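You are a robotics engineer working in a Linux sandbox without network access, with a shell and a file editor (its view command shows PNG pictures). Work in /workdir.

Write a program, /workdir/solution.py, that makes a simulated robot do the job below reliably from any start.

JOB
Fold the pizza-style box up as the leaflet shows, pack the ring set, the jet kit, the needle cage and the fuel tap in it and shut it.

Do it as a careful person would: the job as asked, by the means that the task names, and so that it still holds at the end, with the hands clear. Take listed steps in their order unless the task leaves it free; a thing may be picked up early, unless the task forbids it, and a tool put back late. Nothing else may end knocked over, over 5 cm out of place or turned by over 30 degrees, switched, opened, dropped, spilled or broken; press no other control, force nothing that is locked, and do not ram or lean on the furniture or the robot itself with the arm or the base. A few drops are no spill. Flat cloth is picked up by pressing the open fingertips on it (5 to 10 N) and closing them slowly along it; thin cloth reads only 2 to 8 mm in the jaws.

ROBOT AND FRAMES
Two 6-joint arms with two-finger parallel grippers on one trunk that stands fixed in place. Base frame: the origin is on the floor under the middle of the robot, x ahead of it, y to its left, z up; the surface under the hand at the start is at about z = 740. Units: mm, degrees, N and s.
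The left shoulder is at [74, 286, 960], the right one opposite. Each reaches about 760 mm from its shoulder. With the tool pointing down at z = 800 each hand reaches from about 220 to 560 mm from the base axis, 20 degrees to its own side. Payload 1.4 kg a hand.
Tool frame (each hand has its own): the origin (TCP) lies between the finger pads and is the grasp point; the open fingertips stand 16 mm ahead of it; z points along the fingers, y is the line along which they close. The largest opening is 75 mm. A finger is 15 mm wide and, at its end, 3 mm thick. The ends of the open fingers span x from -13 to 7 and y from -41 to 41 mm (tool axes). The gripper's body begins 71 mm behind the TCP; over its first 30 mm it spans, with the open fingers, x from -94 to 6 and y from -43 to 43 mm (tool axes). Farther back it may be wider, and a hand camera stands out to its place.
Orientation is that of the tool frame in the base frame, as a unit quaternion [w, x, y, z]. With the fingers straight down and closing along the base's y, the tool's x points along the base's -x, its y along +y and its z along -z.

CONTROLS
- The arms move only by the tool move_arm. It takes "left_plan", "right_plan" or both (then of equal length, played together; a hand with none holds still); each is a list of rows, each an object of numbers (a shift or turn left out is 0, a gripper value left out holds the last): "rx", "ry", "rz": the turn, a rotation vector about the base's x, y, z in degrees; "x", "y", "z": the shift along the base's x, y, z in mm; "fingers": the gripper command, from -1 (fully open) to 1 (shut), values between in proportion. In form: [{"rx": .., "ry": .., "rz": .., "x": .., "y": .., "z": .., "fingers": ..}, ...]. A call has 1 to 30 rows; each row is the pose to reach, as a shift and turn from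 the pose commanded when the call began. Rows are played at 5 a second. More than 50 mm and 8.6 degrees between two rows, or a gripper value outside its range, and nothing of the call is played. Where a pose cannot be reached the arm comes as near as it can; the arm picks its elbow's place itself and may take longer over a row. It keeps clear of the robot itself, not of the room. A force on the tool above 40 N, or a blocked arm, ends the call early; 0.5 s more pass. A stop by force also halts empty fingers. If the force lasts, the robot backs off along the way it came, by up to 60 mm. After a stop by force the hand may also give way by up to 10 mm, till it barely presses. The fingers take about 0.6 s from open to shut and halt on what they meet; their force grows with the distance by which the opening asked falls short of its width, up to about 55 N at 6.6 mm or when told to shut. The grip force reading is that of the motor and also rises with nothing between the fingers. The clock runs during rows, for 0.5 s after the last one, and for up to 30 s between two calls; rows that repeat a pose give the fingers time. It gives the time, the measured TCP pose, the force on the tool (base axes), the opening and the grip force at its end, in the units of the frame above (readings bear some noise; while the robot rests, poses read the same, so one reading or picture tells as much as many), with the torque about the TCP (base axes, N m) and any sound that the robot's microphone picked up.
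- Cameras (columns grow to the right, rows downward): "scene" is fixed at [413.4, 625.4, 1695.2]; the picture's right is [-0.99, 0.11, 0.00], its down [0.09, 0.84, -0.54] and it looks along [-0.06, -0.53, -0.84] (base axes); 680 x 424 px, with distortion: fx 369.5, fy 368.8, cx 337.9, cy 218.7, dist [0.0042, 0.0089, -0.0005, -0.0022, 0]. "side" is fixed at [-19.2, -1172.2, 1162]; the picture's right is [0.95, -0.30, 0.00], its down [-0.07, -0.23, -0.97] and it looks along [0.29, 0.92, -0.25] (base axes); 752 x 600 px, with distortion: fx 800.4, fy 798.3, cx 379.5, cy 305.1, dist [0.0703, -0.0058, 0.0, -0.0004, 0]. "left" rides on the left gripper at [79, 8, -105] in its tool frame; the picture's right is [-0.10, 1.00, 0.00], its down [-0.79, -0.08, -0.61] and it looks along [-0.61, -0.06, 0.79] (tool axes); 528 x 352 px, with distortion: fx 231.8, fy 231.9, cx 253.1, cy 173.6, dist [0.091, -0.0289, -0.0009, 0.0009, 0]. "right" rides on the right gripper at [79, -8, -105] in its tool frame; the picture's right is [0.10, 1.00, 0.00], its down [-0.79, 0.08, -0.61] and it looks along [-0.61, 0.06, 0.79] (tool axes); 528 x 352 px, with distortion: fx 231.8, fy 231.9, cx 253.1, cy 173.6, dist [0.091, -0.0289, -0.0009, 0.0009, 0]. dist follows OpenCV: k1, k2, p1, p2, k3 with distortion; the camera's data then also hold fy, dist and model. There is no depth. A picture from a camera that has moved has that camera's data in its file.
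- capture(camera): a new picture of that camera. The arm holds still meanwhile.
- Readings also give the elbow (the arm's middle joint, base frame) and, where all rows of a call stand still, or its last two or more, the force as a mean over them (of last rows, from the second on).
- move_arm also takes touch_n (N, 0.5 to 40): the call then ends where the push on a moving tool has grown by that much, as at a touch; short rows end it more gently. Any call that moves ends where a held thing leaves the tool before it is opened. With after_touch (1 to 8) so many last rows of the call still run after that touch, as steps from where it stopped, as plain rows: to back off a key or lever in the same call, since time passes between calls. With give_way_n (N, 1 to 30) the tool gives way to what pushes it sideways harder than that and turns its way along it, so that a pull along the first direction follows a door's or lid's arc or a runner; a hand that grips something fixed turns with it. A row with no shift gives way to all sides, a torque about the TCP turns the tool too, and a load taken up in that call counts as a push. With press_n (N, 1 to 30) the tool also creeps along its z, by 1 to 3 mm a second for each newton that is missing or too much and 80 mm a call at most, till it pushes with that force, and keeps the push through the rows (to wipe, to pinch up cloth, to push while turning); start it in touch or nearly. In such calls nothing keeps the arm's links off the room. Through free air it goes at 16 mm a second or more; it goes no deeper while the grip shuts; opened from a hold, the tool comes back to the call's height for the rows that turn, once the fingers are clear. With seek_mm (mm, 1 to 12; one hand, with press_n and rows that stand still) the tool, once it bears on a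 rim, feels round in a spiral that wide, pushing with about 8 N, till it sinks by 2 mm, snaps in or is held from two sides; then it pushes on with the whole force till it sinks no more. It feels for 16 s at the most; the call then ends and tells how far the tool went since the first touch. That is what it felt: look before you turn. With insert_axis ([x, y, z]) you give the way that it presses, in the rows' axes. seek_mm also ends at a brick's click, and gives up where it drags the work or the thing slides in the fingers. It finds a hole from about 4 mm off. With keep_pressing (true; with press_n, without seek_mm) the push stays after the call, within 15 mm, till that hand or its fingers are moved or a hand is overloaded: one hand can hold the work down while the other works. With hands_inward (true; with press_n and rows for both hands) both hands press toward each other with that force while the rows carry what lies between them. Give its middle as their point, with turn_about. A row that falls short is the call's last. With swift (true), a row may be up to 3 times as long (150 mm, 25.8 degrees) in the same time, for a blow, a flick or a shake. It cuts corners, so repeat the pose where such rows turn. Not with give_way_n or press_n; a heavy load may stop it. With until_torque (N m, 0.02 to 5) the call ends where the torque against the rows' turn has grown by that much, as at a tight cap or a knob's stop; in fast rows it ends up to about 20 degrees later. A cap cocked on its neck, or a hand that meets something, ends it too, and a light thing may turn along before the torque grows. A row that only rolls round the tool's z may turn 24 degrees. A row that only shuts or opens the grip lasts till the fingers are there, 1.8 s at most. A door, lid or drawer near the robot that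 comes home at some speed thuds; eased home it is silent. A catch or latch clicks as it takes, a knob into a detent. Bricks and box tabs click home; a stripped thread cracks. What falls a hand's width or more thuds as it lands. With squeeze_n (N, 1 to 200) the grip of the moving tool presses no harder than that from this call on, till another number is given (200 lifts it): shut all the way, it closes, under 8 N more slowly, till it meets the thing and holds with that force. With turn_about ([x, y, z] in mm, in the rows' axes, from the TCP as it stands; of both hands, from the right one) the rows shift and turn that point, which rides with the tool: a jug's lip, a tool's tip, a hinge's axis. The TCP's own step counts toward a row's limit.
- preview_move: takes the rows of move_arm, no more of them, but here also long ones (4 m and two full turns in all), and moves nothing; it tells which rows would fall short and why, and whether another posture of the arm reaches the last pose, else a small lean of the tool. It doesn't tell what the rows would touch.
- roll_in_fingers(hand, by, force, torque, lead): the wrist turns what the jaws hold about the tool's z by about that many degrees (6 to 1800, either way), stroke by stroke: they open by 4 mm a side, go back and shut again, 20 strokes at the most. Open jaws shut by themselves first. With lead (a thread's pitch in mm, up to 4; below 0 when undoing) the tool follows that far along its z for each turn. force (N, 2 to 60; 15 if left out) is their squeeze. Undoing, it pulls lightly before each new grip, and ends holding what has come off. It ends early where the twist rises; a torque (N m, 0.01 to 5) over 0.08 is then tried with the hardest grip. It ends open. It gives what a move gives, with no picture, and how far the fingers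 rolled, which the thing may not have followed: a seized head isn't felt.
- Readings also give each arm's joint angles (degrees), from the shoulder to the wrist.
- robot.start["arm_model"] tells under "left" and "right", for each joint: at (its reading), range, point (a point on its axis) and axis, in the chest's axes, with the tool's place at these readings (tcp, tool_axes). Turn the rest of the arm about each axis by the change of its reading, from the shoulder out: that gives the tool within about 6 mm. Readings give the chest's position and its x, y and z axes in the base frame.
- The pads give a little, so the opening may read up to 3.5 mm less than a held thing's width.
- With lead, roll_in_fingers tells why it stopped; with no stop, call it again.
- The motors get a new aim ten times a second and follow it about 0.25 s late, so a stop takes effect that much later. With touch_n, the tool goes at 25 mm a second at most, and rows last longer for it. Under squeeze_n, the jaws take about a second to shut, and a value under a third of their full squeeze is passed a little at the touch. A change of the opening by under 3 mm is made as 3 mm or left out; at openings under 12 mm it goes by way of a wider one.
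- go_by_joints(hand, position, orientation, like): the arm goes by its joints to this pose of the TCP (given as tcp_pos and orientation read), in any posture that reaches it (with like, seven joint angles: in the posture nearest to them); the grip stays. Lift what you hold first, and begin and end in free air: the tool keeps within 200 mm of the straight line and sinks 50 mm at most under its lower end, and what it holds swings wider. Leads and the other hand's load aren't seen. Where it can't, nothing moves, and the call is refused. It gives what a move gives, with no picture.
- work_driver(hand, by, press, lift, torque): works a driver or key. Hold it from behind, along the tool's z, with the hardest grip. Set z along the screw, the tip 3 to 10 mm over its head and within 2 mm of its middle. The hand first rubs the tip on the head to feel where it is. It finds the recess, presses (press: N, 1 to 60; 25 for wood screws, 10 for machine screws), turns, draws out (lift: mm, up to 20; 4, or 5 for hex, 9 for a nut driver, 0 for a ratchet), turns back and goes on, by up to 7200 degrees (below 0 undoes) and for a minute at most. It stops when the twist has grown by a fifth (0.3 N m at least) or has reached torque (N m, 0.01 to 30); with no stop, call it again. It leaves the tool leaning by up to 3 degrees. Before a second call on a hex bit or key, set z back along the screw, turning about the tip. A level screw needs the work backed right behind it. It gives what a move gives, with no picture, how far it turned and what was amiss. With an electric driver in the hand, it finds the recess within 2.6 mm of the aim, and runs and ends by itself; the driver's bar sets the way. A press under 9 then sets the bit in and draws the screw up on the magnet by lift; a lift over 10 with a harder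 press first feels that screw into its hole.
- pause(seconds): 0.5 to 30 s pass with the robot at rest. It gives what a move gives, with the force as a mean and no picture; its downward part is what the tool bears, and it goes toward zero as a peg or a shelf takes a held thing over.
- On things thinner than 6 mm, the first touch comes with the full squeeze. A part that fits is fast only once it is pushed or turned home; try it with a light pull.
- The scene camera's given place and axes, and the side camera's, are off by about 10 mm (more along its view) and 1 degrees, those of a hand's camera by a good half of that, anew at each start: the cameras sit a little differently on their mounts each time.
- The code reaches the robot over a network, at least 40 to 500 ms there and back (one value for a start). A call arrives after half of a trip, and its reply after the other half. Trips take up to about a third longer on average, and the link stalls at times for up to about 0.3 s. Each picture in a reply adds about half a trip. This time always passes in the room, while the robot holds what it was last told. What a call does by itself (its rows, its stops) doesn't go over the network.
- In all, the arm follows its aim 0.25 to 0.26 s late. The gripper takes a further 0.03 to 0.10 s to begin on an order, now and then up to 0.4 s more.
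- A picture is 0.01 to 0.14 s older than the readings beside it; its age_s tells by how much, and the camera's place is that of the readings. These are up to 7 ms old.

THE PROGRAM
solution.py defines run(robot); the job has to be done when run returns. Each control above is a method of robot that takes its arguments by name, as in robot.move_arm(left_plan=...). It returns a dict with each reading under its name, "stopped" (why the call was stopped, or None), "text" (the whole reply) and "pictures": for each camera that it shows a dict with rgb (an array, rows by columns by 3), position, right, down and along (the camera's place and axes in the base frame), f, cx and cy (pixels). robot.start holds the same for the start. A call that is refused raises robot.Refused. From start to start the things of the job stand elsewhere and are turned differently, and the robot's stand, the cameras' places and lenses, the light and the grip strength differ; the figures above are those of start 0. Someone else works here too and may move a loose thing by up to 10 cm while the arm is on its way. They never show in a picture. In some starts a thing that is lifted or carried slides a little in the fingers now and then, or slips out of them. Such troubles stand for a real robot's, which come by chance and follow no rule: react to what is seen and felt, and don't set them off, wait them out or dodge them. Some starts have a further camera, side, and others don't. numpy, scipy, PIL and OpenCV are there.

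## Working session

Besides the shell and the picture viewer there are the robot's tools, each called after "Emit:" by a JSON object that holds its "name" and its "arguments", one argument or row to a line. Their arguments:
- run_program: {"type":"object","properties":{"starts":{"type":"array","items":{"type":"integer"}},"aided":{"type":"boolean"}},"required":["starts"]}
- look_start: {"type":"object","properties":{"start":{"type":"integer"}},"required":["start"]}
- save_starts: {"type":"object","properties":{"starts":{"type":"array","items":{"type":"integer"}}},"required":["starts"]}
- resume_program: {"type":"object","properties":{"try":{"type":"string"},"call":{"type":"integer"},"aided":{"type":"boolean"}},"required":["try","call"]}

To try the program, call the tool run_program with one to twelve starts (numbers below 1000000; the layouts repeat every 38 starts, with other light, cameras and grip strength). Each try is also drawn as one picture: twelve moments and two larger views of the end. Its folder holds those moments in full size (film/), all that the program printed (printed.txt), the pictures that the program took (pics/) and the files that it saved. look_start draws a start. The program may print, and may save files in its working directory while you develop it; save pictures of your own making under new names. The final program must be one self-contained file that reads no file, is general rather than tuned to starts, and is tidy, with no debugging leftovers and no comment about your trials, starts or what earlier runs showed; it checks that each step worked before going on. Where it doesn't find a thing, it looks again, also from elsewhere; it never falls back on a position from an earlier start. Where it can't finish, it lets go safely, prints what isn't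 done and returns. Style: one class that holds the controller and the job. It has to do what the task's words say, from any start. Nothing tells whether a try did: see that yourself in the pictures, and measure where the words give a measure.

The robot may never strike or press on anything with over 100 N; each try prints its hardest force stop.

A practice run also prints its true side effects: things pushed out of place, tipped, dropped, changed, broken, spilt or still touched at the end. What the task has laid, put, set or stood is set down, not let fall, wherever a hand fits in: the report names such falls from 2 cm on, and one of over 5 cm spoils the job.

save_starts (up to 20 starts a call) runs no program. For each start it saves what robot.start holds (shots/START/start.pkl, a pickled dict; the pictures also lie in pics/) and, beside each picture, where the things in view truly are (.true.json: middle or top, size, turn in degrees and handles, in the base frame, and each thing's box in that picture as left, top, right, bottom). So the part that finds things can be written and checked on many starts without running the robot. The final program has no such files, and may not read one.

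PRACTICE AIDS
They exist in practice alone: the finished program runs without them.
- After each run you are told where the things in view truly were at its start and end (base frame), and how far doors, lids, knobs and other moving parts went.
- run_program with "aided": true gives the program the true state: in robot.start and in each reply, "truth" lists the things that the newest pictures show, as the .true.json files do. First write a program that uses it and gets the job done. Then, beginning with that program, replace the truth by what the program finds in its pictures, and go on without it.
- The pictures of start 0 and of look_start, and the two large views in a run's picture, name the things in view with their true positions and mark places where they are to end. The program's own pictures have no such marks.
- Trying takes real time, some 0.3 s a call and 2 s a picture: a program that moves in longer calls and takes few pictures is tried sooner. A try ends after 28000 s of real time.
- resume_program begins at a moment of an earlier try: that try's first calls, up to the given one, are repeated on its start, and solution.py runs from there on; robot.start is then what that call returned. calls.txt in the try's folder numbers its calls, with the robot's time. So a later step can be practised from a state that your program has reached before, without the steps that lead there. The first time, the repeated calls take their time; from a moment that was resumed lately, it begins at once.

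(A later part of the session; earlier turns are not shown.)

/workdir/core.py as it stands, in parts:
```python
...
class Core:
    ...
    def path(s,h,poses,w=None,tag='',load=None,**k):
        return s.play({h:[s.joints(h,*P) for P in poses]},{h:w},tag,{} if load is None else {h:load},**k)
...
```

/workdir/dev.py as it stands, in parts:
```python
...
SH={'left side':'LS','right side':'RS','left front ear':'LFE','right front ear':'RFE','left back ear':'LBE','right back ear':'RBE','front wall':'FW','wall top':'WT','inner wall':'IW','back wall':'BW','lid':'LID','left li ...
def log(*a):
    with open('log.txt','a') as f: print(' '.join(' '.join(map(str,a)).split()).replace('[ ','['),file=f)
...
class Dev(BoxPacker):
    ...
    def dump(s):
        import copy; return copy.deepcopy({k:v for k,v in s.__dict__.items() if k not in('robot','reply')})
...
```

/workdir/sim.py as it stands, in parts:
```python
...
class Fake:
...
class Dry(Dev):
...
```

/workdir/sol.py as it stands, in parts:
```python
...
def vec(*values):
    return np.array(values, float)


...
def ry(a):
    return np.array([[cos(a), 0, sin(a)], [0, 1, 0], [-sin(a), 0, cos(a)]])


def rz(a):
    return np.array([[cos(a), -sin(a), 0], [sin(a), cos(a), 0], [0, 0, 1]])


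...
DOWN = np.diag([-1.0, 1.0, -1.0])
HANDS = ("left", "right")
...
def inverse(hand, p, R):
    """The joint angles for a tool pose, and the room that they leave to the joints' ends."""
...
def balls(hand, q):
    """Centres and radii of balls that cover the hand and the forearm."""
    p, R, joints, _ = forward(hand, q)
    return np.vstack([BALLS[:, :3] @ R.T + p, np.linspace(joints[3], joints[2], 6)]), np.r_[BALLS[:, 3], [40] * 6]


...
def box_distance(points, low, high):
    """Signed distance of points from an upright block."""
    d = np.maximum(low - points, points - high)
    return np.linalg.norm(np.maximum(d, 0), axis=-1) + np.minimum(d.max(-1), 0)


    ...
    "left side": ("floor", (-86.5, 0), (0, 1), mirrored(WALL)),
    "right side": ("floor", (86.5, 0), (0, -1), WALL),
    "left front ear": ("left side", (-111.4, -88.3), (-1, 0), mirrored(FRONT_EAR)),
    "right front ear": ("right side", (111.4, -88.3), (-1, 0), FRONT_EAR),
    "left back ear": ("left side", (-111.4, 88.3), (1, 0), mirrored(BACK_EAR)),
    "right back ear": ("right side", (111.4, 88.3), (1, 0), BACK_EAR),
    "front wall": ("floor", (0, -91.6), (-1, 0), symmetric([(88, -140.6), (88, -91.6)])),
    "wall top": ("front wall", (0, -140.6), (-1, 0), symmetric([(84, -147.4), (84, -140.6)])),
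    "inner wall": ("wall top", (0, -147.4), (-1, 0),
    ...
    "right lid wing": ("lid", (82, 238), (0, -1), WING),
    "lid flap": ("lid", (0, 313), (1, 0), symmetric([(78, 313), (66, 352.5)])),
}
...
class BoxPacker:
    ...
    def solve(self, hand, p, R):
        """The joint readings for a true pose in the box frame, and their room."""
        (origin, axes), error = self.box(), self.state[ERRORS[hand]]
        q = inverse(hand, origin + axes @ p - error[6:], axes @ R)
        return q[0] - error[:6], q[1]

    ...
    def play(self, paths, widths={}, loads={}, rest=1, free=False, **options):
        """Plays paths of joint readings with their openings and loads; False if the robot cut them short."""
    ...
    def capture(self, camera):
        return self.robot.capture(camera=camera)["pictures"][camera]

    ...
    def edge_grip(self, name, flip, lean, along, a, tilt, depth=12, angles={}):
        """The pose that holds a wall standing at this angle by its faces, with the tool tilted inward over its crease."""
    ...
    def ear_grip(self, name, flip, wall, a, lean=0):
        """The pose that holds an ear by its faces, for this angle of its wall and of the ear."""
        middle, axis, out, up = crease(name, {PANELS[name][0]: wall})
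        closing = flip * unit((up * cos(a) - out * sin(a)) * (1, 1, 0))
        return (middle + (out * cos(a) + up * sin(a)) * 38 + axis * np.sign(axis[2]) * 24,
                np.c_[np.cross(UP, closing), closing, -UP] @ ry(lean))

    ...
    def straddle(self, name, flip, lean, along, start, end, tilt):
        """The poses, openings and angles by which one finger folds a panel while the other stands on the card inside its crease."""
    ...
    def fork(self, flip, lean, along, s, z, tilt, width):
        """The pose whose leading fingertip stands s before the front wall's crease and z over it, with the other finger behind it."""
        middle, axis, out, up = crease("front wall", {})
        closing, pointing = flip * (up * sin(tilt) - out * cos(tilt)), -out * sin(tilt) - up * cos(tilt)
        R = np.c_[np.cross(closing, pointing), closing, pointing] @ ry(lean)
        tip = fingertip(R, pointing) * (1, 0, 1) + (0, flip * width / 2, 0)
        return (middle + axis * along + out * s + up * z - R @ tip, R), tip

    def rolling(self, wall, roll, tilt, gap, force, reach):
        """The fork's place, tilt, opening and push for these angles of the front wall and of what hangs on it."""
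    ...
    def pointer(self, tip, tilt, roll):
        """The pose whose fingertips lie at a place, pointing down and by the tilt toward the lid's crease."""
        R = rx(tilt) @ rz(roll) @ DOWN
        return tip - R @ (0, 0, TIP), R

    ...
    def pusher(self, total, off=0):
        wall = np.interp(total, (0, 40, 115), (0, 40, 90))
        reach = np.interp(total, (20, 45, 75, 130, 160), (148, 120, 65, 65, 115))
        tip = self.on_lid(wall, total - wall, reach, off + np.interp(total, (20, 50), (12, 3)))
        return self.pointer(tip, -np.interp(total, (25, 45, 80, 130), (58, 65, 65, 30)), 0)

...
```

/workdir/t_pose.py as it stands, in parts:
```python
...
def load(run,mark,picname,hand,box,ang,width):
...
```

View /workdir/v/m.png

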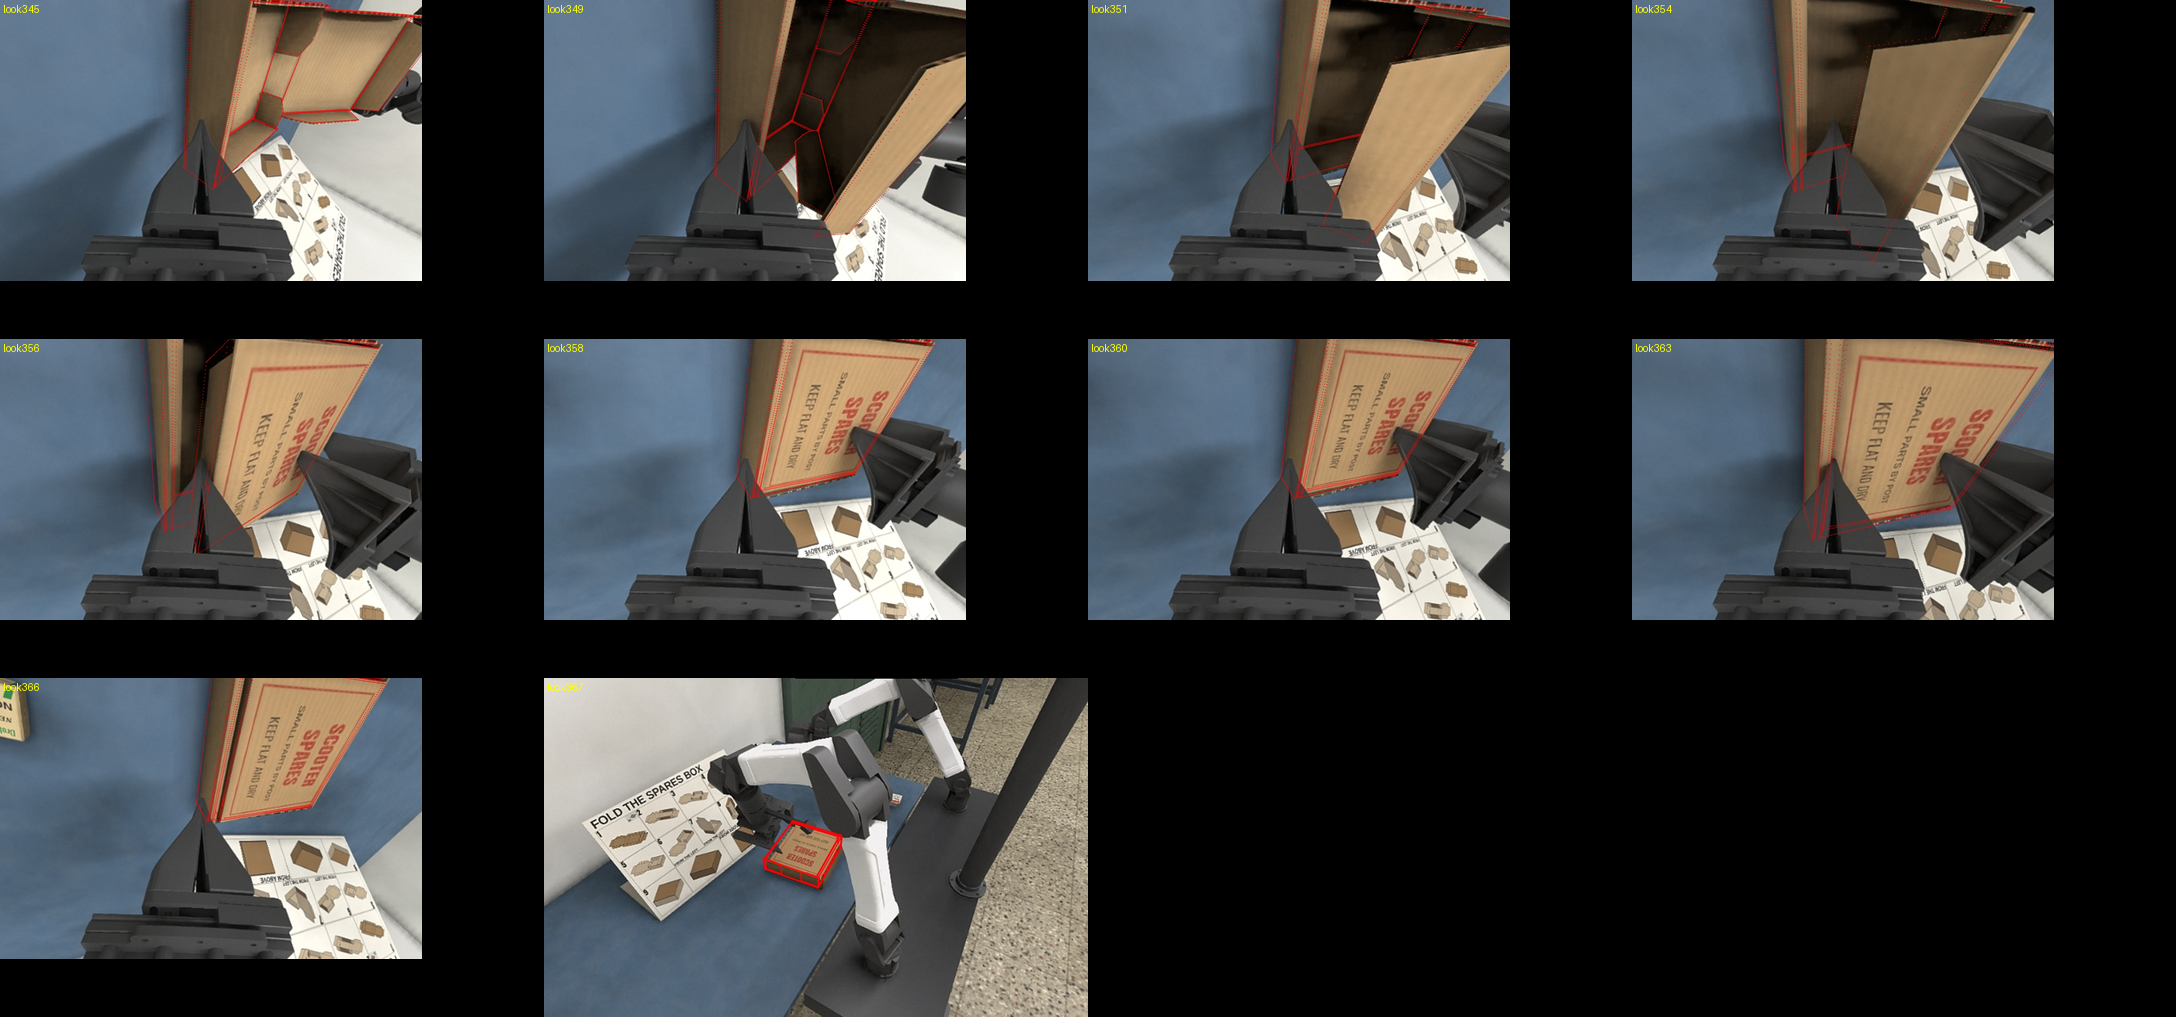

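```bash
cd /workdir
grep -E "fold_flat|choose" runs/054_start7/log.txt | cut -c1-170 | head -48; cat t_env.py
```

```text
choose reach the left lid wing 12 17.3 left 1 0 0 40
262 659s fold_flat l:[-83 239 16] e[1 1.2 -2.6] a[0 0 0] F[-3 4 18] w65/2 D21 | 434 -45 27 LW=39
263 663s fold_flat l:[-46 240 16] e[4.3 3 -9.6] a[0 -1 -3] F[-4 2 20] w14/0 D73 | 433 -45 27 LW=150
264 667s fold_flat l:[-68 235 71] e[-0.4 -1.9 -0.4] a[0 1 0] F[3 -6 -2] w75/0 D3 | 433 -45 27 LW=78
choose reach the left lid wing 14 20.2 left 1 0 0 40
266 675s fold_flat l:[-35 239 16] e[-0.1 1.8 -7.5] a[-1 0 -2] F[4 -3 20] w16/0 D47 | 432 -46 27 LW=165
267 678s fold_flat l:[-67 236 75] e[0.1 -1.5 -0.2] a[0 0 0] F[3 -5 0] w75/0 D3 | 432 -46 27 LW=87
choose reach the right lid wing 16 19.4 left -1 0 0 40
271 688s fold_flat l:[32 238 18] e[-2.7 0.2 -4.3] a[0 0 1] F[-3 -1 19] w17/0 D56 | 433 -46 27 RW=166
272 691s fold_flat l:[69 237 75] e[1.2 -0.3 0.7] a[0 0 0] F[-6 5 1] w75/0 D3 | 432 -46 27 RW=90
choose move the box 62 39.9 left left side 1
choose reach the lid with both hands 1 30.6 left [2. -22. 20.] 66 0
from dev import *
def top(pic,R,c,z=740,step=4,xs=(60,1000),ys=(-600,760)):
    X,Y=np.meshgrid(np.arange(*xs,step),np.arange(*ys,step),indexing='ij')
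    u=project(pic,np.dstack([X,Y,np.full(X.shape,z)]).astype(float),R,c)
    return cv2.remap(pic['rgb'],u[...,0].astype(np.float32),u[...,1].astype(np.float32),cv2.INTER_LINEAR)
if __name__=='__main__':
    T=[]
    for n in range(38):
        pic=pickle.load(open(f'shots/{n}/start.pkl','rb'))['pictures']['scene']
        im=top(pic,np.array([pic['right'],pic['down'],pic['along']]).T,np.array(pic['position']),step=5)[::-1,::-1].copy()
        for x in (170,400,600): cv2.line(im,(0,(1000-x)//5),(300,(1000-x)//5),(255,0,0),1)
        cv2.line(im,(760//5,0),(760//5,300),(255,255,0),1)
        cv2.putText(im,str(n),(3,14),0,.5,(255,255,0),2); T.append(im)
    T+= [T[0]*0]*4
    cv2.imwrite('v/m.png',np.vstack([np.hstack(T[i:i+6]) for i in range(0,42,6)])[...,::-1])
```

```bash
cd /workdir; python3 t_env.py; for r in 052 053 054; do grep -E "fold_flat|choose" runs/${r}_start7/log.txt | cut -c1-150 | head -40; echo; done
```

```text
choose reach the left back ear with both hands 1 20.1 right [48. 233. 20.] -1 32 0
choose reach the right back ear with both hands 1 28.0 left [-49. 230. 20.] -1 44 0
choose reach the left lid wing 26 17.3 left 1 0 0 40
201 493s fold_flat l:[-7 136 110] e[-0.6 -0.9 0.5] a[0 0 0] F[7 -5 -1] w75/0 D0 | 410 -12 11 ['left hand out of reach, approached as far as the arm ca
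202 494s fold_flat l:[-7 136 110] e[-0.6 -0.9 0.5] a[0 0 0] F[6 -5 -1] w66/0 D0 | 410 -12 11 ['left hand out of reach, approached as far as the arm ca
203 496s fold_flat l:[-7 130 136] e[0.6 0.9 -0.5] a[0 0 0] F[3 -3 -2] w75/0 D0 | 410 -12 11 ['left hand out of reach, approached as far as the arm can
choose reach the left lid wing 24 17.3 left 1 0 0 40
208 500s fold_flat l:[-12 130 137] e[-0.6 -0.9 0.5] a[0 0 0] F[4 -2 -1] w75/0 D0 | 410 -12 11 ['left hand out of reach, approached as far as the arm c
209 502s fold_flat l:[-12 130 137] e[-0.6 -0.9 0.5] a[0 0 0] F[6 -3 -1] w65/0 D0 | 410 -12 11 ['left hand out of reach, approached as far as the arm c
210 503s fold_flat l:[-12 130 136] e[-0.8 -0.7 -0.5] a[0 0 0] F[5 -4 0] w68/0 D0 | 410 -12 11 ['left hand out of reach, approached as far as the arm c
choose reach the left lid wing 26 17.3 left 1 0 0 40
215 508s fold_flat l:[-13 130 137] e[-0.6 -0.9 0.5] a[0 0 0] F[5 -4 -1] w75/0 D0 | 410 -12 11 ['left hand out of reach, approached as far as the arm c
216 509s fold_flat l:[-13 130 137] e[-0.6 -0.9 0.5] a[0 0 0] F[3 -3 -1] w57/0 D0 | 410 -12 11 ['left hand out of reach, approached as far as the arm c
217 511s fold_flat l:[-13 130 136] e[-0.8 -0.7 -0.5] a[0 0 0] F[3 -2 -1] w60/0 D0 | 410 -12 11 ['left hand out of reach, approached as far as the arm 
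choose reach the left lid wing 26 17.3 left 1 0 0 40
222 516s fold_flat l:[-13 130 137] e[-0.6 -0.9 0.5] a[0 0 0] F[4 -2 -1] w75/0 D0 | 410 -12 11 ['left hand out of reach, approached as far as the arm c
223 517s fold_flat l:[-13 130 138] e[-0.6 -0.9 0.5] a[0 0 0] F[3 -3 0] w66/0 D0 | 410 -12 11 ['left hand out of reach, approached as far as the arm ca
224 519s fold_flat l:[-13 130 137] e[-0.8 -0.7 -0.5] a[0 0 0] F[3 -3 -2] w69/0 D0 | 410 -12 11 ['left hand out of reach, approached as far as the arm 
choose reach the left lid wing 26 17.3 left 1 0 0 40
229 524s fold_flat l:[-13 130 138] e[-0.6 -0.9 0.5] a[0 0 0] F[3 -2 -1] w75/0 D0 | 410 -12 11 ['left hand out of reach, approached as far as the arm c
230 525s fold_flat l:[-13 130 138] e[-0.6 -0.9 0.5] a[0 0 0] F[3 -3 -1] w57/0 D0 | 410 -12 11 ['left hand out of reach, approached as far as the arm c
231 527s fold_flat l:[-14 130 137] e[-0.8 -0.7 -0.5] a[0 0 0] F[4 -2 -1] w60/0 D0 | 410 -12 11 ['left hand out of reach, approached as far as the arm 
choose reach the left lid wing 26 17.3 left 1 0 0 40
236 532s fold_flat l:[-14 130 138] e[-0.6 -0.9 0.5] a[0 0 0] F[2 -2 0] w75/0 D0 | 410 -12 11 ['left hand out of reach, approached as far as the arm ca
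237 533s fold_flat l:[-14 130 138] e[-0.6 -0.9 0.5] a[0 0 0] F[3 -2 -1] w66/0 D0 | 410 -12 11 ['left hand out of reach, approached as far as the arm c
238 534s fold_flat l:[-14 130 137] e[-0.8 -0.7 -0.5] a[0 0 0] F[4 -4 -1] w69/0 D0 | 410 -12 11 ['left hand out of reach, approached as far as the arm 
choose reach the right lid wing 31 17.3 left -1 0 0 40
243 542s fold_flat l:[88 241 30] e[0.1 1.2 -0.5] a[0 0 0] F[-7 2 2] w75/0 D0 | 410 -12 11 ['left hand out of reach, approached as far as the arm can: 
244 543s fold_flat l:[91 240 31] e[0.6 1 0.5] a[0 0 0] F[-4 2 2] w57/0 D0 | 410 -12 11 ['left hand out of reach, approached as far as the arm can: row
245 545s fold_flat l:[92 240 30] e[0.1 1.2 -0.5] a[0 0 0] F[-8 3 2] w60/0 D0 | 410 -12 11 ['left hand out of reach, approached as far as the arm can: 
choose reach the right lid wing 31 21.1 left -1 0 0 40
250 550s fold_flat l:[95 239 32] e[0.1 1.2 -0.5] a[0 0 0] F[-3 2 0] w75/0 D0 | 410 -12 11 ['left hand out of reach, approached as far as the arm can: 
251 551s fold_flat l:[95 238 33] e[0.6 1 0.5] a[0 0 0] F[-5 2 1] w66/0 D0 | 410 -12 11 ['left hand out of reach, approached as far as the arm can: row
252 552s fold_flat l:[94 238 32] e[0.1 1.2 -0.5] a[0 0 0] F[-3 1 2] w69/0 D0 | 410 -12 11 ['left hand out of reach, approached as far as the arm can: 
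choose reach the right lid wing 30 21.1 left -1 0 0 40
257 557s fold_flat l:[95 238 32] e[0.2 1.2 -0.5] a[0 0 0] F[-4 2 1] w75/0 D0 | 410 -12 11 ['left hand out of reach, approached as far as the arm can: 
258 558s fold_flat l:[95 238 33] e[0.6 1 0.5] a[0 0 0] F[-4 1 1] w60/0 D0 | 410 -12 11 ['left hand out of reach, approached as far as the arm can: row
259 560s fold_flat l:[95 238 32] e[0.2 1.2 -0.5] a[0 0 0] F[-1 2 1] w63/0 D0 | 410 -12 11 ['left hand out of reach, approached as far as the arm can: 
choose reach the right lid wing 30 21.1 left -1 0 0 40
264 564s fold_flat l:[94 237 32] e[0.2 1.2 -0.5] a[0 0 0] F[-5 3 1] w75/0 D0 | 410 -12 11 ['left hand out of reach, approached as far as the arm can: 

choose reach the left back ear 1 4.2 right -1
choose reach the right back ear 1 9.0 left -1
choose reach the left lid wing 14 17.3 left 1 0 0 40
194 481s fold_flat l:[-93 238 18] e[-2.8 0.3 -0.8] a[1 0 0] F[-6 3 19] w67/9 D21 | 439 -27 23
195 485s fold_flat l:[-59 239 24] e[7 1.9 -11.3] a[-1 -2 -2] F[-3 2 21] w28/0 D66 | 438 -28 23
196 488s fold_flat l:[-86 236 58] e[-1.7 -0.9 0.3] a[0 0 0] F[3 -5 -2] w75/0 D4 | 438 -28 23
choose reach the left lid wing 13 20.2 left 1 0 0 40
200 495s fold_flat l:[-92 239 17] e[-1.8 1.6 -1 ] a[0 0 0] F[-4 3 19] w67/10 D20 | 438 -28 23
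201 498s fold_flat l:[-58 240 24] e[8.1 2.5 -11.3] a[-1 -2 -2] F[-3 2 21] w28/0 D65 | 437 -29 23
202 502s fold_flat l:[-86 236 59] e[-1 -0.8 0.9] a[0 0 0] F[3 -5 -2] w75/0 D3 | 437 -30 23
choose reach the left lid wing 12 20.3 left 1 0 0 40
206 508s fold_flat l:[-92 238 17] e[-2.4 1 -1 ] a[0 1 0] F[-5 3 18] w67/12 D20 | 435 -30 23
207 512s fold_flat l:[-58 239 23] e[8.1 2 -11.7] a[-1 -2 -2] F[-4 2 20] w28/0 D64 | 434 -31 23
208 516s fold_flat l:[-85 236 58] e[-0.2 -1.6 0.9] a[0 0 0] F[3 -4 -1] w75/0 D2 | 434 -31 23
choose reach the left lid wing 12 20.2 left 1 0 0 40
212 522s fold_flat l:[-93 239 17] e[-2.8 1.4 -1.4] a[1 0 0] F[-5 3 17] w66/7 D19 | 432 -32 23
213 526s fold_flat l:[-58 240 22] e[8 2.5 -13.3] a[-1 -2 -3] F[-4 3 20] w23/0 D63 | 432 -33 24
214 529s fold_flat l:[-85 236 59] e[-0.4 -1.3 0.7] a[0 0 0] F[4 -5 -2] w75/0 D3 | 432 -33 24
choose reach the left lid wing 12 20.2 left 1 0 0 40
218 536s fold_flat l:[-92 238 17] e[-2 0.3 -0.9] a[0 0 0] F[-4 2 17] w66/8 D20 | 430 -34 24
219 539s fold_flat l:[-59 239 25] e[6.9 1.6 -9.8] a[-1 -2 -2] F[-4 2 20] w33/0 D65 | 430 -35 24 LW=7
220 543s fold_flat l:[-86 236 58] e[-1 -1.5 1 ] a[0 0 0] F[4 -5 -1] w75/0 D3 | 430 -35 24
choose reach the left lid wing 10 20.3 left 1 0 0 40
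224 549s fold_flat l:[-93 238 17] e[-3.3 0.6 -1.3] a[0 0 0] F[-5 3 19] w66/10 D19 | 428 -35 24
225 553s fold_flat l:[-71 240 29] e[-5.3 3.1 -5.4] a[0 1 -1] F[-5 2 20] w45/4 D76 | 429 -36 23 LW=70
226 556s fold_flat l:[-84 236 60] e[-0.7 -0.8 -0.1] a[0 0 0] F[4 -5 -2] w74/0 D3 | 433 -37 22 LW=33
choose reach the right lid wing 21 18.1 left -1 0 -30 40
230 564s fold_flat l:[91 270 17] e[0.7 2.7 -2.8] a[2 -1 0] F[2 -2 17] w64/0 D35 | 433 -37 22
231 568s fold_flat l:[52 272 14] e[-14.1 5.5 -22.7] a[-2 4 1] F[4 -1 13] w1/0 D72 | 432 -37 22
232 571s fold_flat l:[87 266 59] e[2.5 -0.6 0.4] a[0 -1 0] F[-6 4 1] w75/0 D4 | 432 -37 22
choose reach the right lid wing 21 20.3 left -1 0 -30 40
236 578s fold_flat l:[90 268 15] e[0.2 0.7 -3.9] a[0 0 0] F[5 -2 16] w67/9 D33 | 432 -37 22
237 583s fold_flat l:[69 267 29] e[0.7 0.6 0.4] a[0 0 0] F[0 -1 2] w35/7 D0 | 430 -42 25 RW=46 ['stopped in row 14 (left hand): the held thing left th
238 586s fold_flat l:[81 270 54] e[-3.6 2.8 -4.8] a[0 1 -1] F[-7 4 1] w75/0 D3 | 429 -42 26 RW=27
choose reach the right lid wing 18 20.6 left -1 0 0 40
240 591s fold_flat l:[81 235 18] e[-4.8 -2.4 -0.6] a[0 1 0] F[4 -3 18] w66/5 D33 | 429 -42 26 RW=30
241 595s fold_flat l:[47 238 20] e[-4.4 0.2 -4.8] a[-1 0 1] F[-1 -2 25] w21/0 D83 | 429 -42 26 RW=129
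242 599s fold_flat l:[66 238 72] e[-1.2 0.5 0.5] a[0 0 0] F[-6 5 0] w75/0 D3 | 428 -42 26 RW=69
choose reach the right lid wing 18 20.5 left -1 0 0 40
244 607s fold_flat l:[29 237 21] e[-4.6 -0.5 -4.6] a[0 0 1] F[-3 -1 18] w19/0 D61 | 428 -42 26 RW=159

choose reach the left lid wing 12 17.3 left 1 0 0 40
262 659s fold_flat l:[-83 239 16] e[1 1.2 -2.6] a[0 0 0] F[-3 4 18] w65/2 D21 | 434 -45 27 LW=39
263 663s fold_flat l:[-46 240 16] e[4.3 3 -9.6] a[0 -1 -3] F[-4 2 20] w14/0 D73 | 433 -45 27 LW=150
264 667s fold_flat l:[-68 235 71] e[-0.4 -1.9 -0.4] a[0 1 0] F[3 -6 -2] w75/0 D3 | 433 -45 27 LW=78
choose reach the left lid wing 14 20.2 left 1 0 0 40
266 675s fold_flat l:[-35 239 16] e[-0.1 1.8 -7.5] a[-1 0 -2] F[4 -3 20] w16/0 D47 | 432 -46 27 LW=165
267 678s fold_flat l:[-67 236 75] e[0.1 -1.5 -0.2] a[0 0 0] F[3 -5 0] w75/0 D3 | 432 -46 27 LW=87
choose reach the right lid wing 16 19.4 left -1 0 0 40
271 688s fold_flat l:[32 238 18] e[-2.7 0.2 -4.3] a[0 0 1] F[-3 -1 19] w17/0 D56 | 433 -46 27 RW=166
272 691s fold_flat l:[69 237 75] e[1.2 -0.3 0.7] a[0 0 0] F[-6 5 1] w75/0 D3 | 432 -46 27 RW=90
choose move the box 62 39.9 left left side 1
choose reach the lid with both hands 1 30.6 left [2. -22. 20.] 66 0
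```

View /workdir/v/m.png

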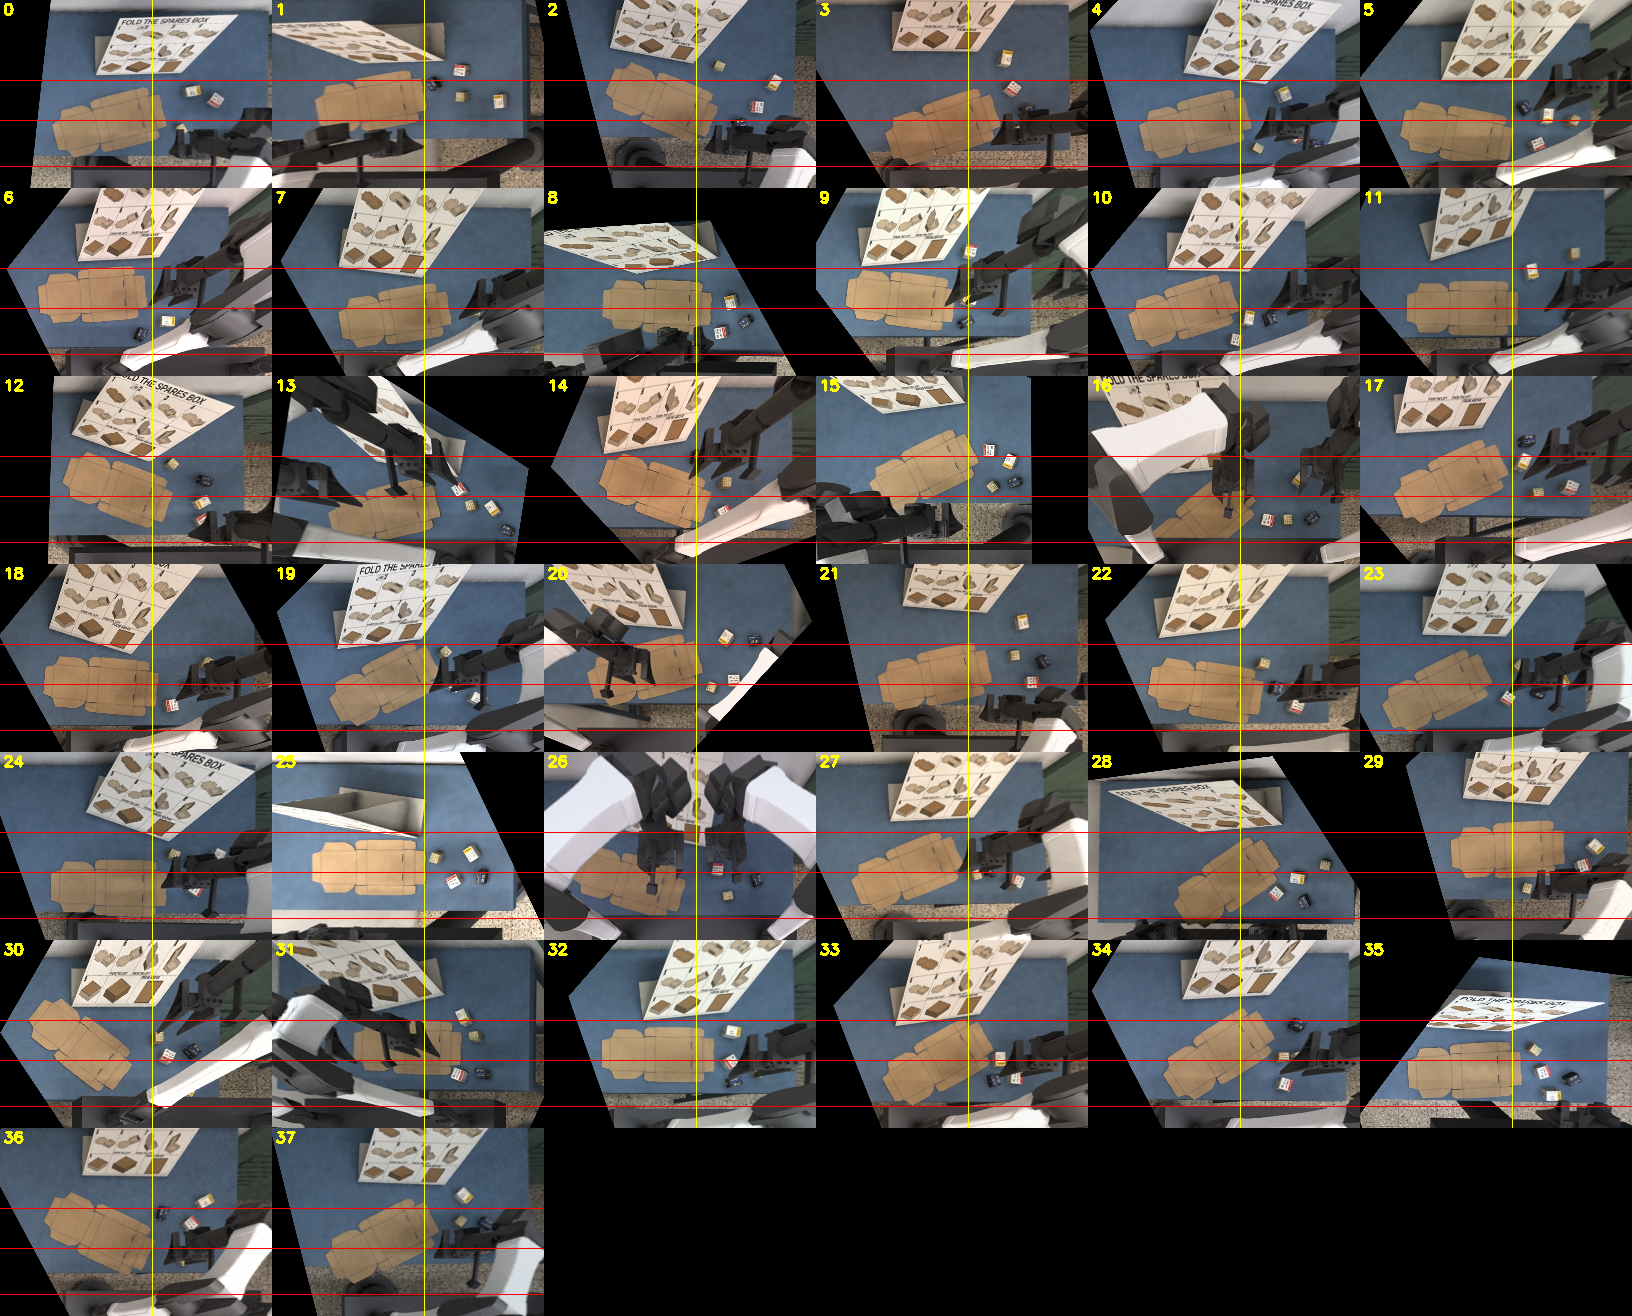

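```bash
cd /workdir; cat > t_map.py <<'E'
from sim import *
import sys,os
from multiprocessing import Pool
os.chdir('/tmp')
s=Dry(Fake(7))
def setang(**a):
    s.state[36:]=0
    for k,v in a.items(): s.state[ANGLE[{v:k for k,v in SH.items()}[k]]]=v
ops={}
def strad(name,start,end,hands=HANDS,tilt=33):
    return [(h,[P[0],P[len(P)//2],P[-1]]) for h in hands for flip in(-1,1) for lean in(-20,-10,0,10,20) for along in STRADDLE[name][3] for P in [s.straddle(name,flip,lean,along,start,end,tilt)[0]]]
setang()
ops['LS']=strad('left side',20,130); ops['RS']=strad('right side',20,130)
ops['FL']=strad('lid flap',20,140);ops['LW']=strad('left lid wing',20,160);ops['RW']=strad('right lid wing',20,160)
ops['WT']=strad('wall top',0,100,['right']);ops['FW']=strad('front wall',20,100,['right'])
for k,n,e in(('LFE','left front ear',152),('RFE','right front ear',152),('LBE','left back ear',164),('RBE','right back ear',164)):
    for h in HANDS:
        ops[k+h[0]]=[(h,[s.ear_grip(n,flip,87,a,lean) for a in np.linspace(0,e,5)]) for flip in(-1,1) for lean in(-12,0,12)]
steps=[(45,5.5,48,0),s.rolling(44,48,45,14,0,37)[:4],(-26, 60, 35, 32),(-20, 22, 0, 27)]
ops['roll']=[('right',[s.fork(flip,lean,flip*along,*st)[0] for st in steps]+[s.fork(flip,HEEL_LEAN,flip*along,-9,16,0,10)[0]]) for flip in(-1,1) for lean in(-15,0,15) for along in(52,)]
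st=[(a, 8 * min(1, a / 40), max(59, 79 - a)) for a in (0,32,64)]
ops['raise']=[('left',[s.edge_grip("lid flap", flip,lean,0, f, f - 90, 16, {"back wall": wall, "lid": lid}) for wall, lid, f in st]) for flip in(-1,1) for lean in(-30,-15,0,15,30)]
def lean(P,l): 
    p,R=P; R2=R@ry(l); return p+R@(0,0,TIP)-R2@(0,0,TIP),R2
ops['push']=[('left',[lean(s.pusher(a,9*(a<21)),l) for a in(20,45,80,120,160)]) for l in(-30,-15,0,15,30)]
ops['tuck']=[('right',[lean(s.pointer(vec(0,y,z),t,0),l) for y,z,t in((-97,36,50),(-76,62,25))]) for l in(-15,0,15)]
ops['pack']=[('right',[(vec(x,y,15),rz(r)@DOWN) for x in(-40,40) for y in(-40,40)]) for r in(0,90,-90)]
def cell(a):
    s.state[PLACE]=a; out={}
    for k,opts in ops.items():
        best=-99
        for h,P in opts:
            w=30;qs=[]
            for pose in P:
                q,room=s.solve(h,*pose); w=min(w,room); qs.append(q)
                if w<=best: break
            if w>best and abs(np.diff(qs,axis=0)).max()<90:
                for q in qs:
                    c,r=balls(h,q); w=min(w,(box_distance(c,*CROSSBAR)-r).min()-12)
                best=max(best,w)
        out[k]=best
    return out
if __name__=='__main__':
    G=list(product((350,380,410,440,470),range(-200,201,50),(-20,-10,0,10,20,30,40)))
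    with Pool(2) as p: R=dict(zip(G,p.map(cell,G)))
    pickle.dump(R,open('/workdir/v/map.pkl','wb'))
E
time python3 t_map.py; cat > t_map2.py <<'E'
import pickle,sys
R=pickle.load(open('/workdir/v/map.pkl','rb'))
for grp in sys.argv[1:]:
    print(grp,'  cols: yaw -20..40 per x=350,380,410,440,470')
    for y in range(200,-201,-50):
        print(f'{y:5d}',' | '.join(''.join((lambda v:'.' if v<2 else str(min(9,int(v/2))))(min(max(R[x,y,a][k] for k in ks.split('/')) for ks in grp.split('+'))) for a in (-20,-10,0,10,20,30,40)) for x in (350,380,410,440,470)))
E
python3 t_map2.py LS+RS LFEr+RFEr WT+FW+roll LBEr+RBEr LBEl+RBEl FL+LW+RW raise+push+tuck pack
```

```text
LS+RS   cols: yaw -20..40 per x=350,380,410,440,470
  200 9939999 | 9999999 | 9999999 | 6689999 | 2137999
  150 9939999 | 9999999 | 8999999 | 4589999 | ..38999
  100 9939999 | 9999999 | 6899999 | 2489999 | ..36899
   50 9939999 | 9999999 | 9789999 | 6278999 | 1.33799
    0 9939999 | 9999999 | 9969999 | 9656999 | 5.1.589
  -50 9939999 | 9999999 | 9987999 | 9872699 | 733.169
 -100 9939999 | 9999999 | 9998699 | 9984269 | 863..26
 -150 9939999 | 9999999 | 9999889 | 9985447 | 983...3
 -200 9939999 | 9999999 | 9999999 | 9986689 | 9731248
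LFEr+RFEr   cols: yaw -20..40 per x=350,380,410,440,470
  200 ....... | ....... | ....... | ....... | .......
  150 ....... | ....... | ....... | ....... | .......
  100 ....... | ....... | ....... | ....... | .......
   50 ...451. | ...41.. | ....... | ....... | .......
    0 ..19962 | ..2851. | ..34... | ..2.... | .......
  -50 ..79997 | ..89852 | ..874.. | .163... | .21....
 -100 ..99996 | .699975 | .799631 | .785... | .64....
 -150 ..99975 | .999963 | 5999762 | 59963.. | 585....
 -200 ..99962 | 3999741 | 999973. | 998642. | 984....
WT+FW+roll   cols: yaw -20..40 per x=350,380,410,440,470
  200 ....... | ....... | ....... | ....... | .......
  150 ....... | ....... | ....... | ....... | .......
  100 1.43... | .33.... | .1..... | ....... | .......
   50 1.974.. | .773... | 553.... | 42..... | 1......
    0 ..99753 | .99741. | 7963... | 662.... | 31.....
  -50 ..99987 | .999753 | 79863.. | 9851... | 74.....
 -100 ..99996 | .999972 | 799754. | 99641.. | 952....
 -150 ..99982 | .99996. | 799973. | 99753.. | 963....
 -200 ..6894. | .99981. | 79996.. | 99864.. | 9641...
LBEr+RBEr   cols: yaw -20..40 per x=350,380,410,440,470
  200 ....... | ....... | ....... | ....... | .......
  150 ....... | ....... | ....... | ....... | .......
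  100 ....... | ....... | ....... | ....... | .......
   50 ....... | ....... | ....... | ....... | .......
    0 ....... | ....... | ....... | ....... | .......
  -50 ....... | ....... | ....... | ....... | .......
 -100 ....... | ....4.. | ....136 | ......3 | .......
 -150 ....... | ...25.. | ...3688 | ....258 | ......4
 -200 ..3.... | ..365.. | ..26998 | ..24699 | ....158
LBEl+RBEl   cols: yaw -20..40 per x=350,380,410,440,470
  200 999.... | 79993.. | 799992. | 468993. | ..4792.
  150 999.... | 9999... | 79995.. | 36995.. | ..565..
  100 999.... | 9996... | 6997... | .577... | ..25...
   50 997.... | 898.... | 478.... | .241... | ...2...
    0 891.... | 572.... | .33.... | ....... | .......
  -50 44..... | .2..... | ....... | ....... | .......
 -100 ....... | ....... | ....... | ....... | .......
 -150 ....... | ....... | ....... | ....... | .......
 -200 ....... | ....... | ....... | ....... | .......
FL+LW+RW   cols: yaw -20..40 per x=350,380,410,440,470
  200 9996... | 9999... | 699993. | 4799999 | 1369999
  150 999.... | 9999... | 899993. | 5799999 | .269999
  100 999.... | 9999... | 799993. | 3699999 | ..59999
   50 999.... | 9999... | 589993. | .489999 | ..59999
    0 999.... | 6999... | 269993. | .299999 | ..59999
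  -50 799.... | 4999... | .69993. | .199999 | ..69999
 -100 599.... | .998... | .59993. | ..99997 | ..69998
 -150 399.... | .898... | .39993. | ..89977 | ..59996
 -200 789.... | 3698... | .28963. | ..59876 | ..48998
raise+push+tuck   cols: yaw -20..40 per x=350,380,410,440,470
  200 ..534.. | ..794.. | ..784.. | ..65... | ..3....
  150 .694... | .594... | .499... | .199... | ..95...
  100 595.... | 299.... | .994... | .799... | .4992..
   50 992.... | 899.... | 5994... | .994... | .994...
    0 992.... | 995.... | 996.... | 596.... | .86....
  -50 97..... | 98..... | 97..... | 75..... | 52.....
 -100 81..... | 61..... | 4...... | 1...... | .......
 -150 1...... | ....... | ....... | ....... | .......
 -200 ....... | ....... | ....... | ....... | .......
pack   cols: yaw -20..40 per x=350,380,410,440,470
  200 ....... | ....... | ....... | ....... | .......
  150 ....... | ....... | ....... | ....... | .......
  100 ....... | ....... | ....... | ....... | .......
   50 .....36 | .....33 | ....... | ....... | .......
    0 6545679 | 21.1378 | ....354 | ....11. | .......
  -50 8999999 | 7667899 | 3234699 | ...1656 | ...22.2
 -100 9999999 | 9999999 | 7789999 | 2345997 | ...5656
 -150 9999999 | 9999999 | 9999999 | 6789998 | 1248784
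 -200 9999999 | 9999999 | 9999999 | 8999999 | 4679975
real	0m25.472s
user	0m48.125s
sys	0m0.181s
```

```bash
cd /workdir
cat > solution.py <<'E'
import sys; sys.path.insert(0,'/workdir')
from dev import *
def run(robot):
    s=Dev(robot); out=[]
    for V in ({'left':(290,210,1030,8,0),'right':(290,-260,1030,8,0)},{'left':(400,120,950,0,-30),'right':(420,-230,930,0,20)}):
        P={}
        for h,(x,y,z,lean,roll) in V.items():
            q,room=inverse(h,vec(x,y,z),rz(roll)@ry(lean)@DOWN); log(h,q,room)
            n=2+int(abs(q-s.aim[h]).max()/7); P[h]=list(np.linspace(s.aim[h],q,n)[1:])
        s.play(P,{h:75 for h in HANDS},rest=2,free=True)
        for h in HANDS:
            pic=s.capture(h); out.append(dict(name=h,pic=pic,me=s.dump(),reply={k:v for k,v in s.reply.items() if k not in('pictures','truth')},truth=dict(s.robot.truth)))
    pickle.dump(out,open('survey.pkl','wb'))
E
python3 - <<'E'
from sol import *
for h,(x,y,z,lean,roll) in [('left',(290,210,1030,8,0)),('right',(290,-260,1030,8,0)),('left',(400,120,950,0,-30)),('right',(420,-230,930,0,20))]:
    print(inverse(h,vec(x,y,z),rz(roll)@ry(lean)@DOWN))
for z in (960,980,1000,1020,1040):
  print(z,[[round(inverse('right',vec(x,-260,z),ry(l)@DOWN)[1]) for x in (220,260,300,340,380)] for l in (-10,0,8)])
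E
```

```text
(array([16.85014961, 11.29165409, 82.67651747, 93.69252615, 87.68794327,
       16.69533194]), np.float64(-5.692526147892281))
(array([ 7.6665166 ,  8.94670258, 85.46943539, 93.51326628, 88.93614699,
        7.59278122]), np.float64(-5.513266284245432))
(array([28.11480679, 36.61319315, 62.97628923, 80.41051762, 90.        ,
       -1.88519321]), np.float64(7.589482377947164))
(array([11.972292  , 31.70906194, 75.3083448 , 72.98259326, 90.        ,
       -8.027708  ]), np.float64(15.017406737972095))
960 [[21, 24, 26, 26, 25], [15, 17, 17, 16, 13], [11, 11, 10, 8, 4]]
980 [[17, 20, 21, 22, 20], [11, 12, 13, 11, 9], [6, 7, 6, 3, -1]]
1000 [[12, 15, 17, 17, 16], [6, 8, 8, 7, 4], [2, 2, 1, -1, -6]]
1020 [[8, 11, 12, 12, 11], [2, 3, 3, 2, -1], [-3, -3, -4, -6, -11]]
1040 [[4, 6, 8, 8, 6], [-3, -1, -1, -3, -6], [-7, -7, -8, -11, -17]]
```

```bash
cd /workdir; sed -i "s/(290,210,1030,8,0)/(250,210,1000,0,0)/; s/(290,-260,1030,8,0)/(250,-260,1000,0,0)/" solution.py; grep -n "for V" solution.py
```

```text
5:    for V in ({'left':(250,210,1000,0,0),'right':(250,-260,1000,0,0)},{'left':(400,120,950,0,-30),'right':(420,-230,930,0,20)}):
```

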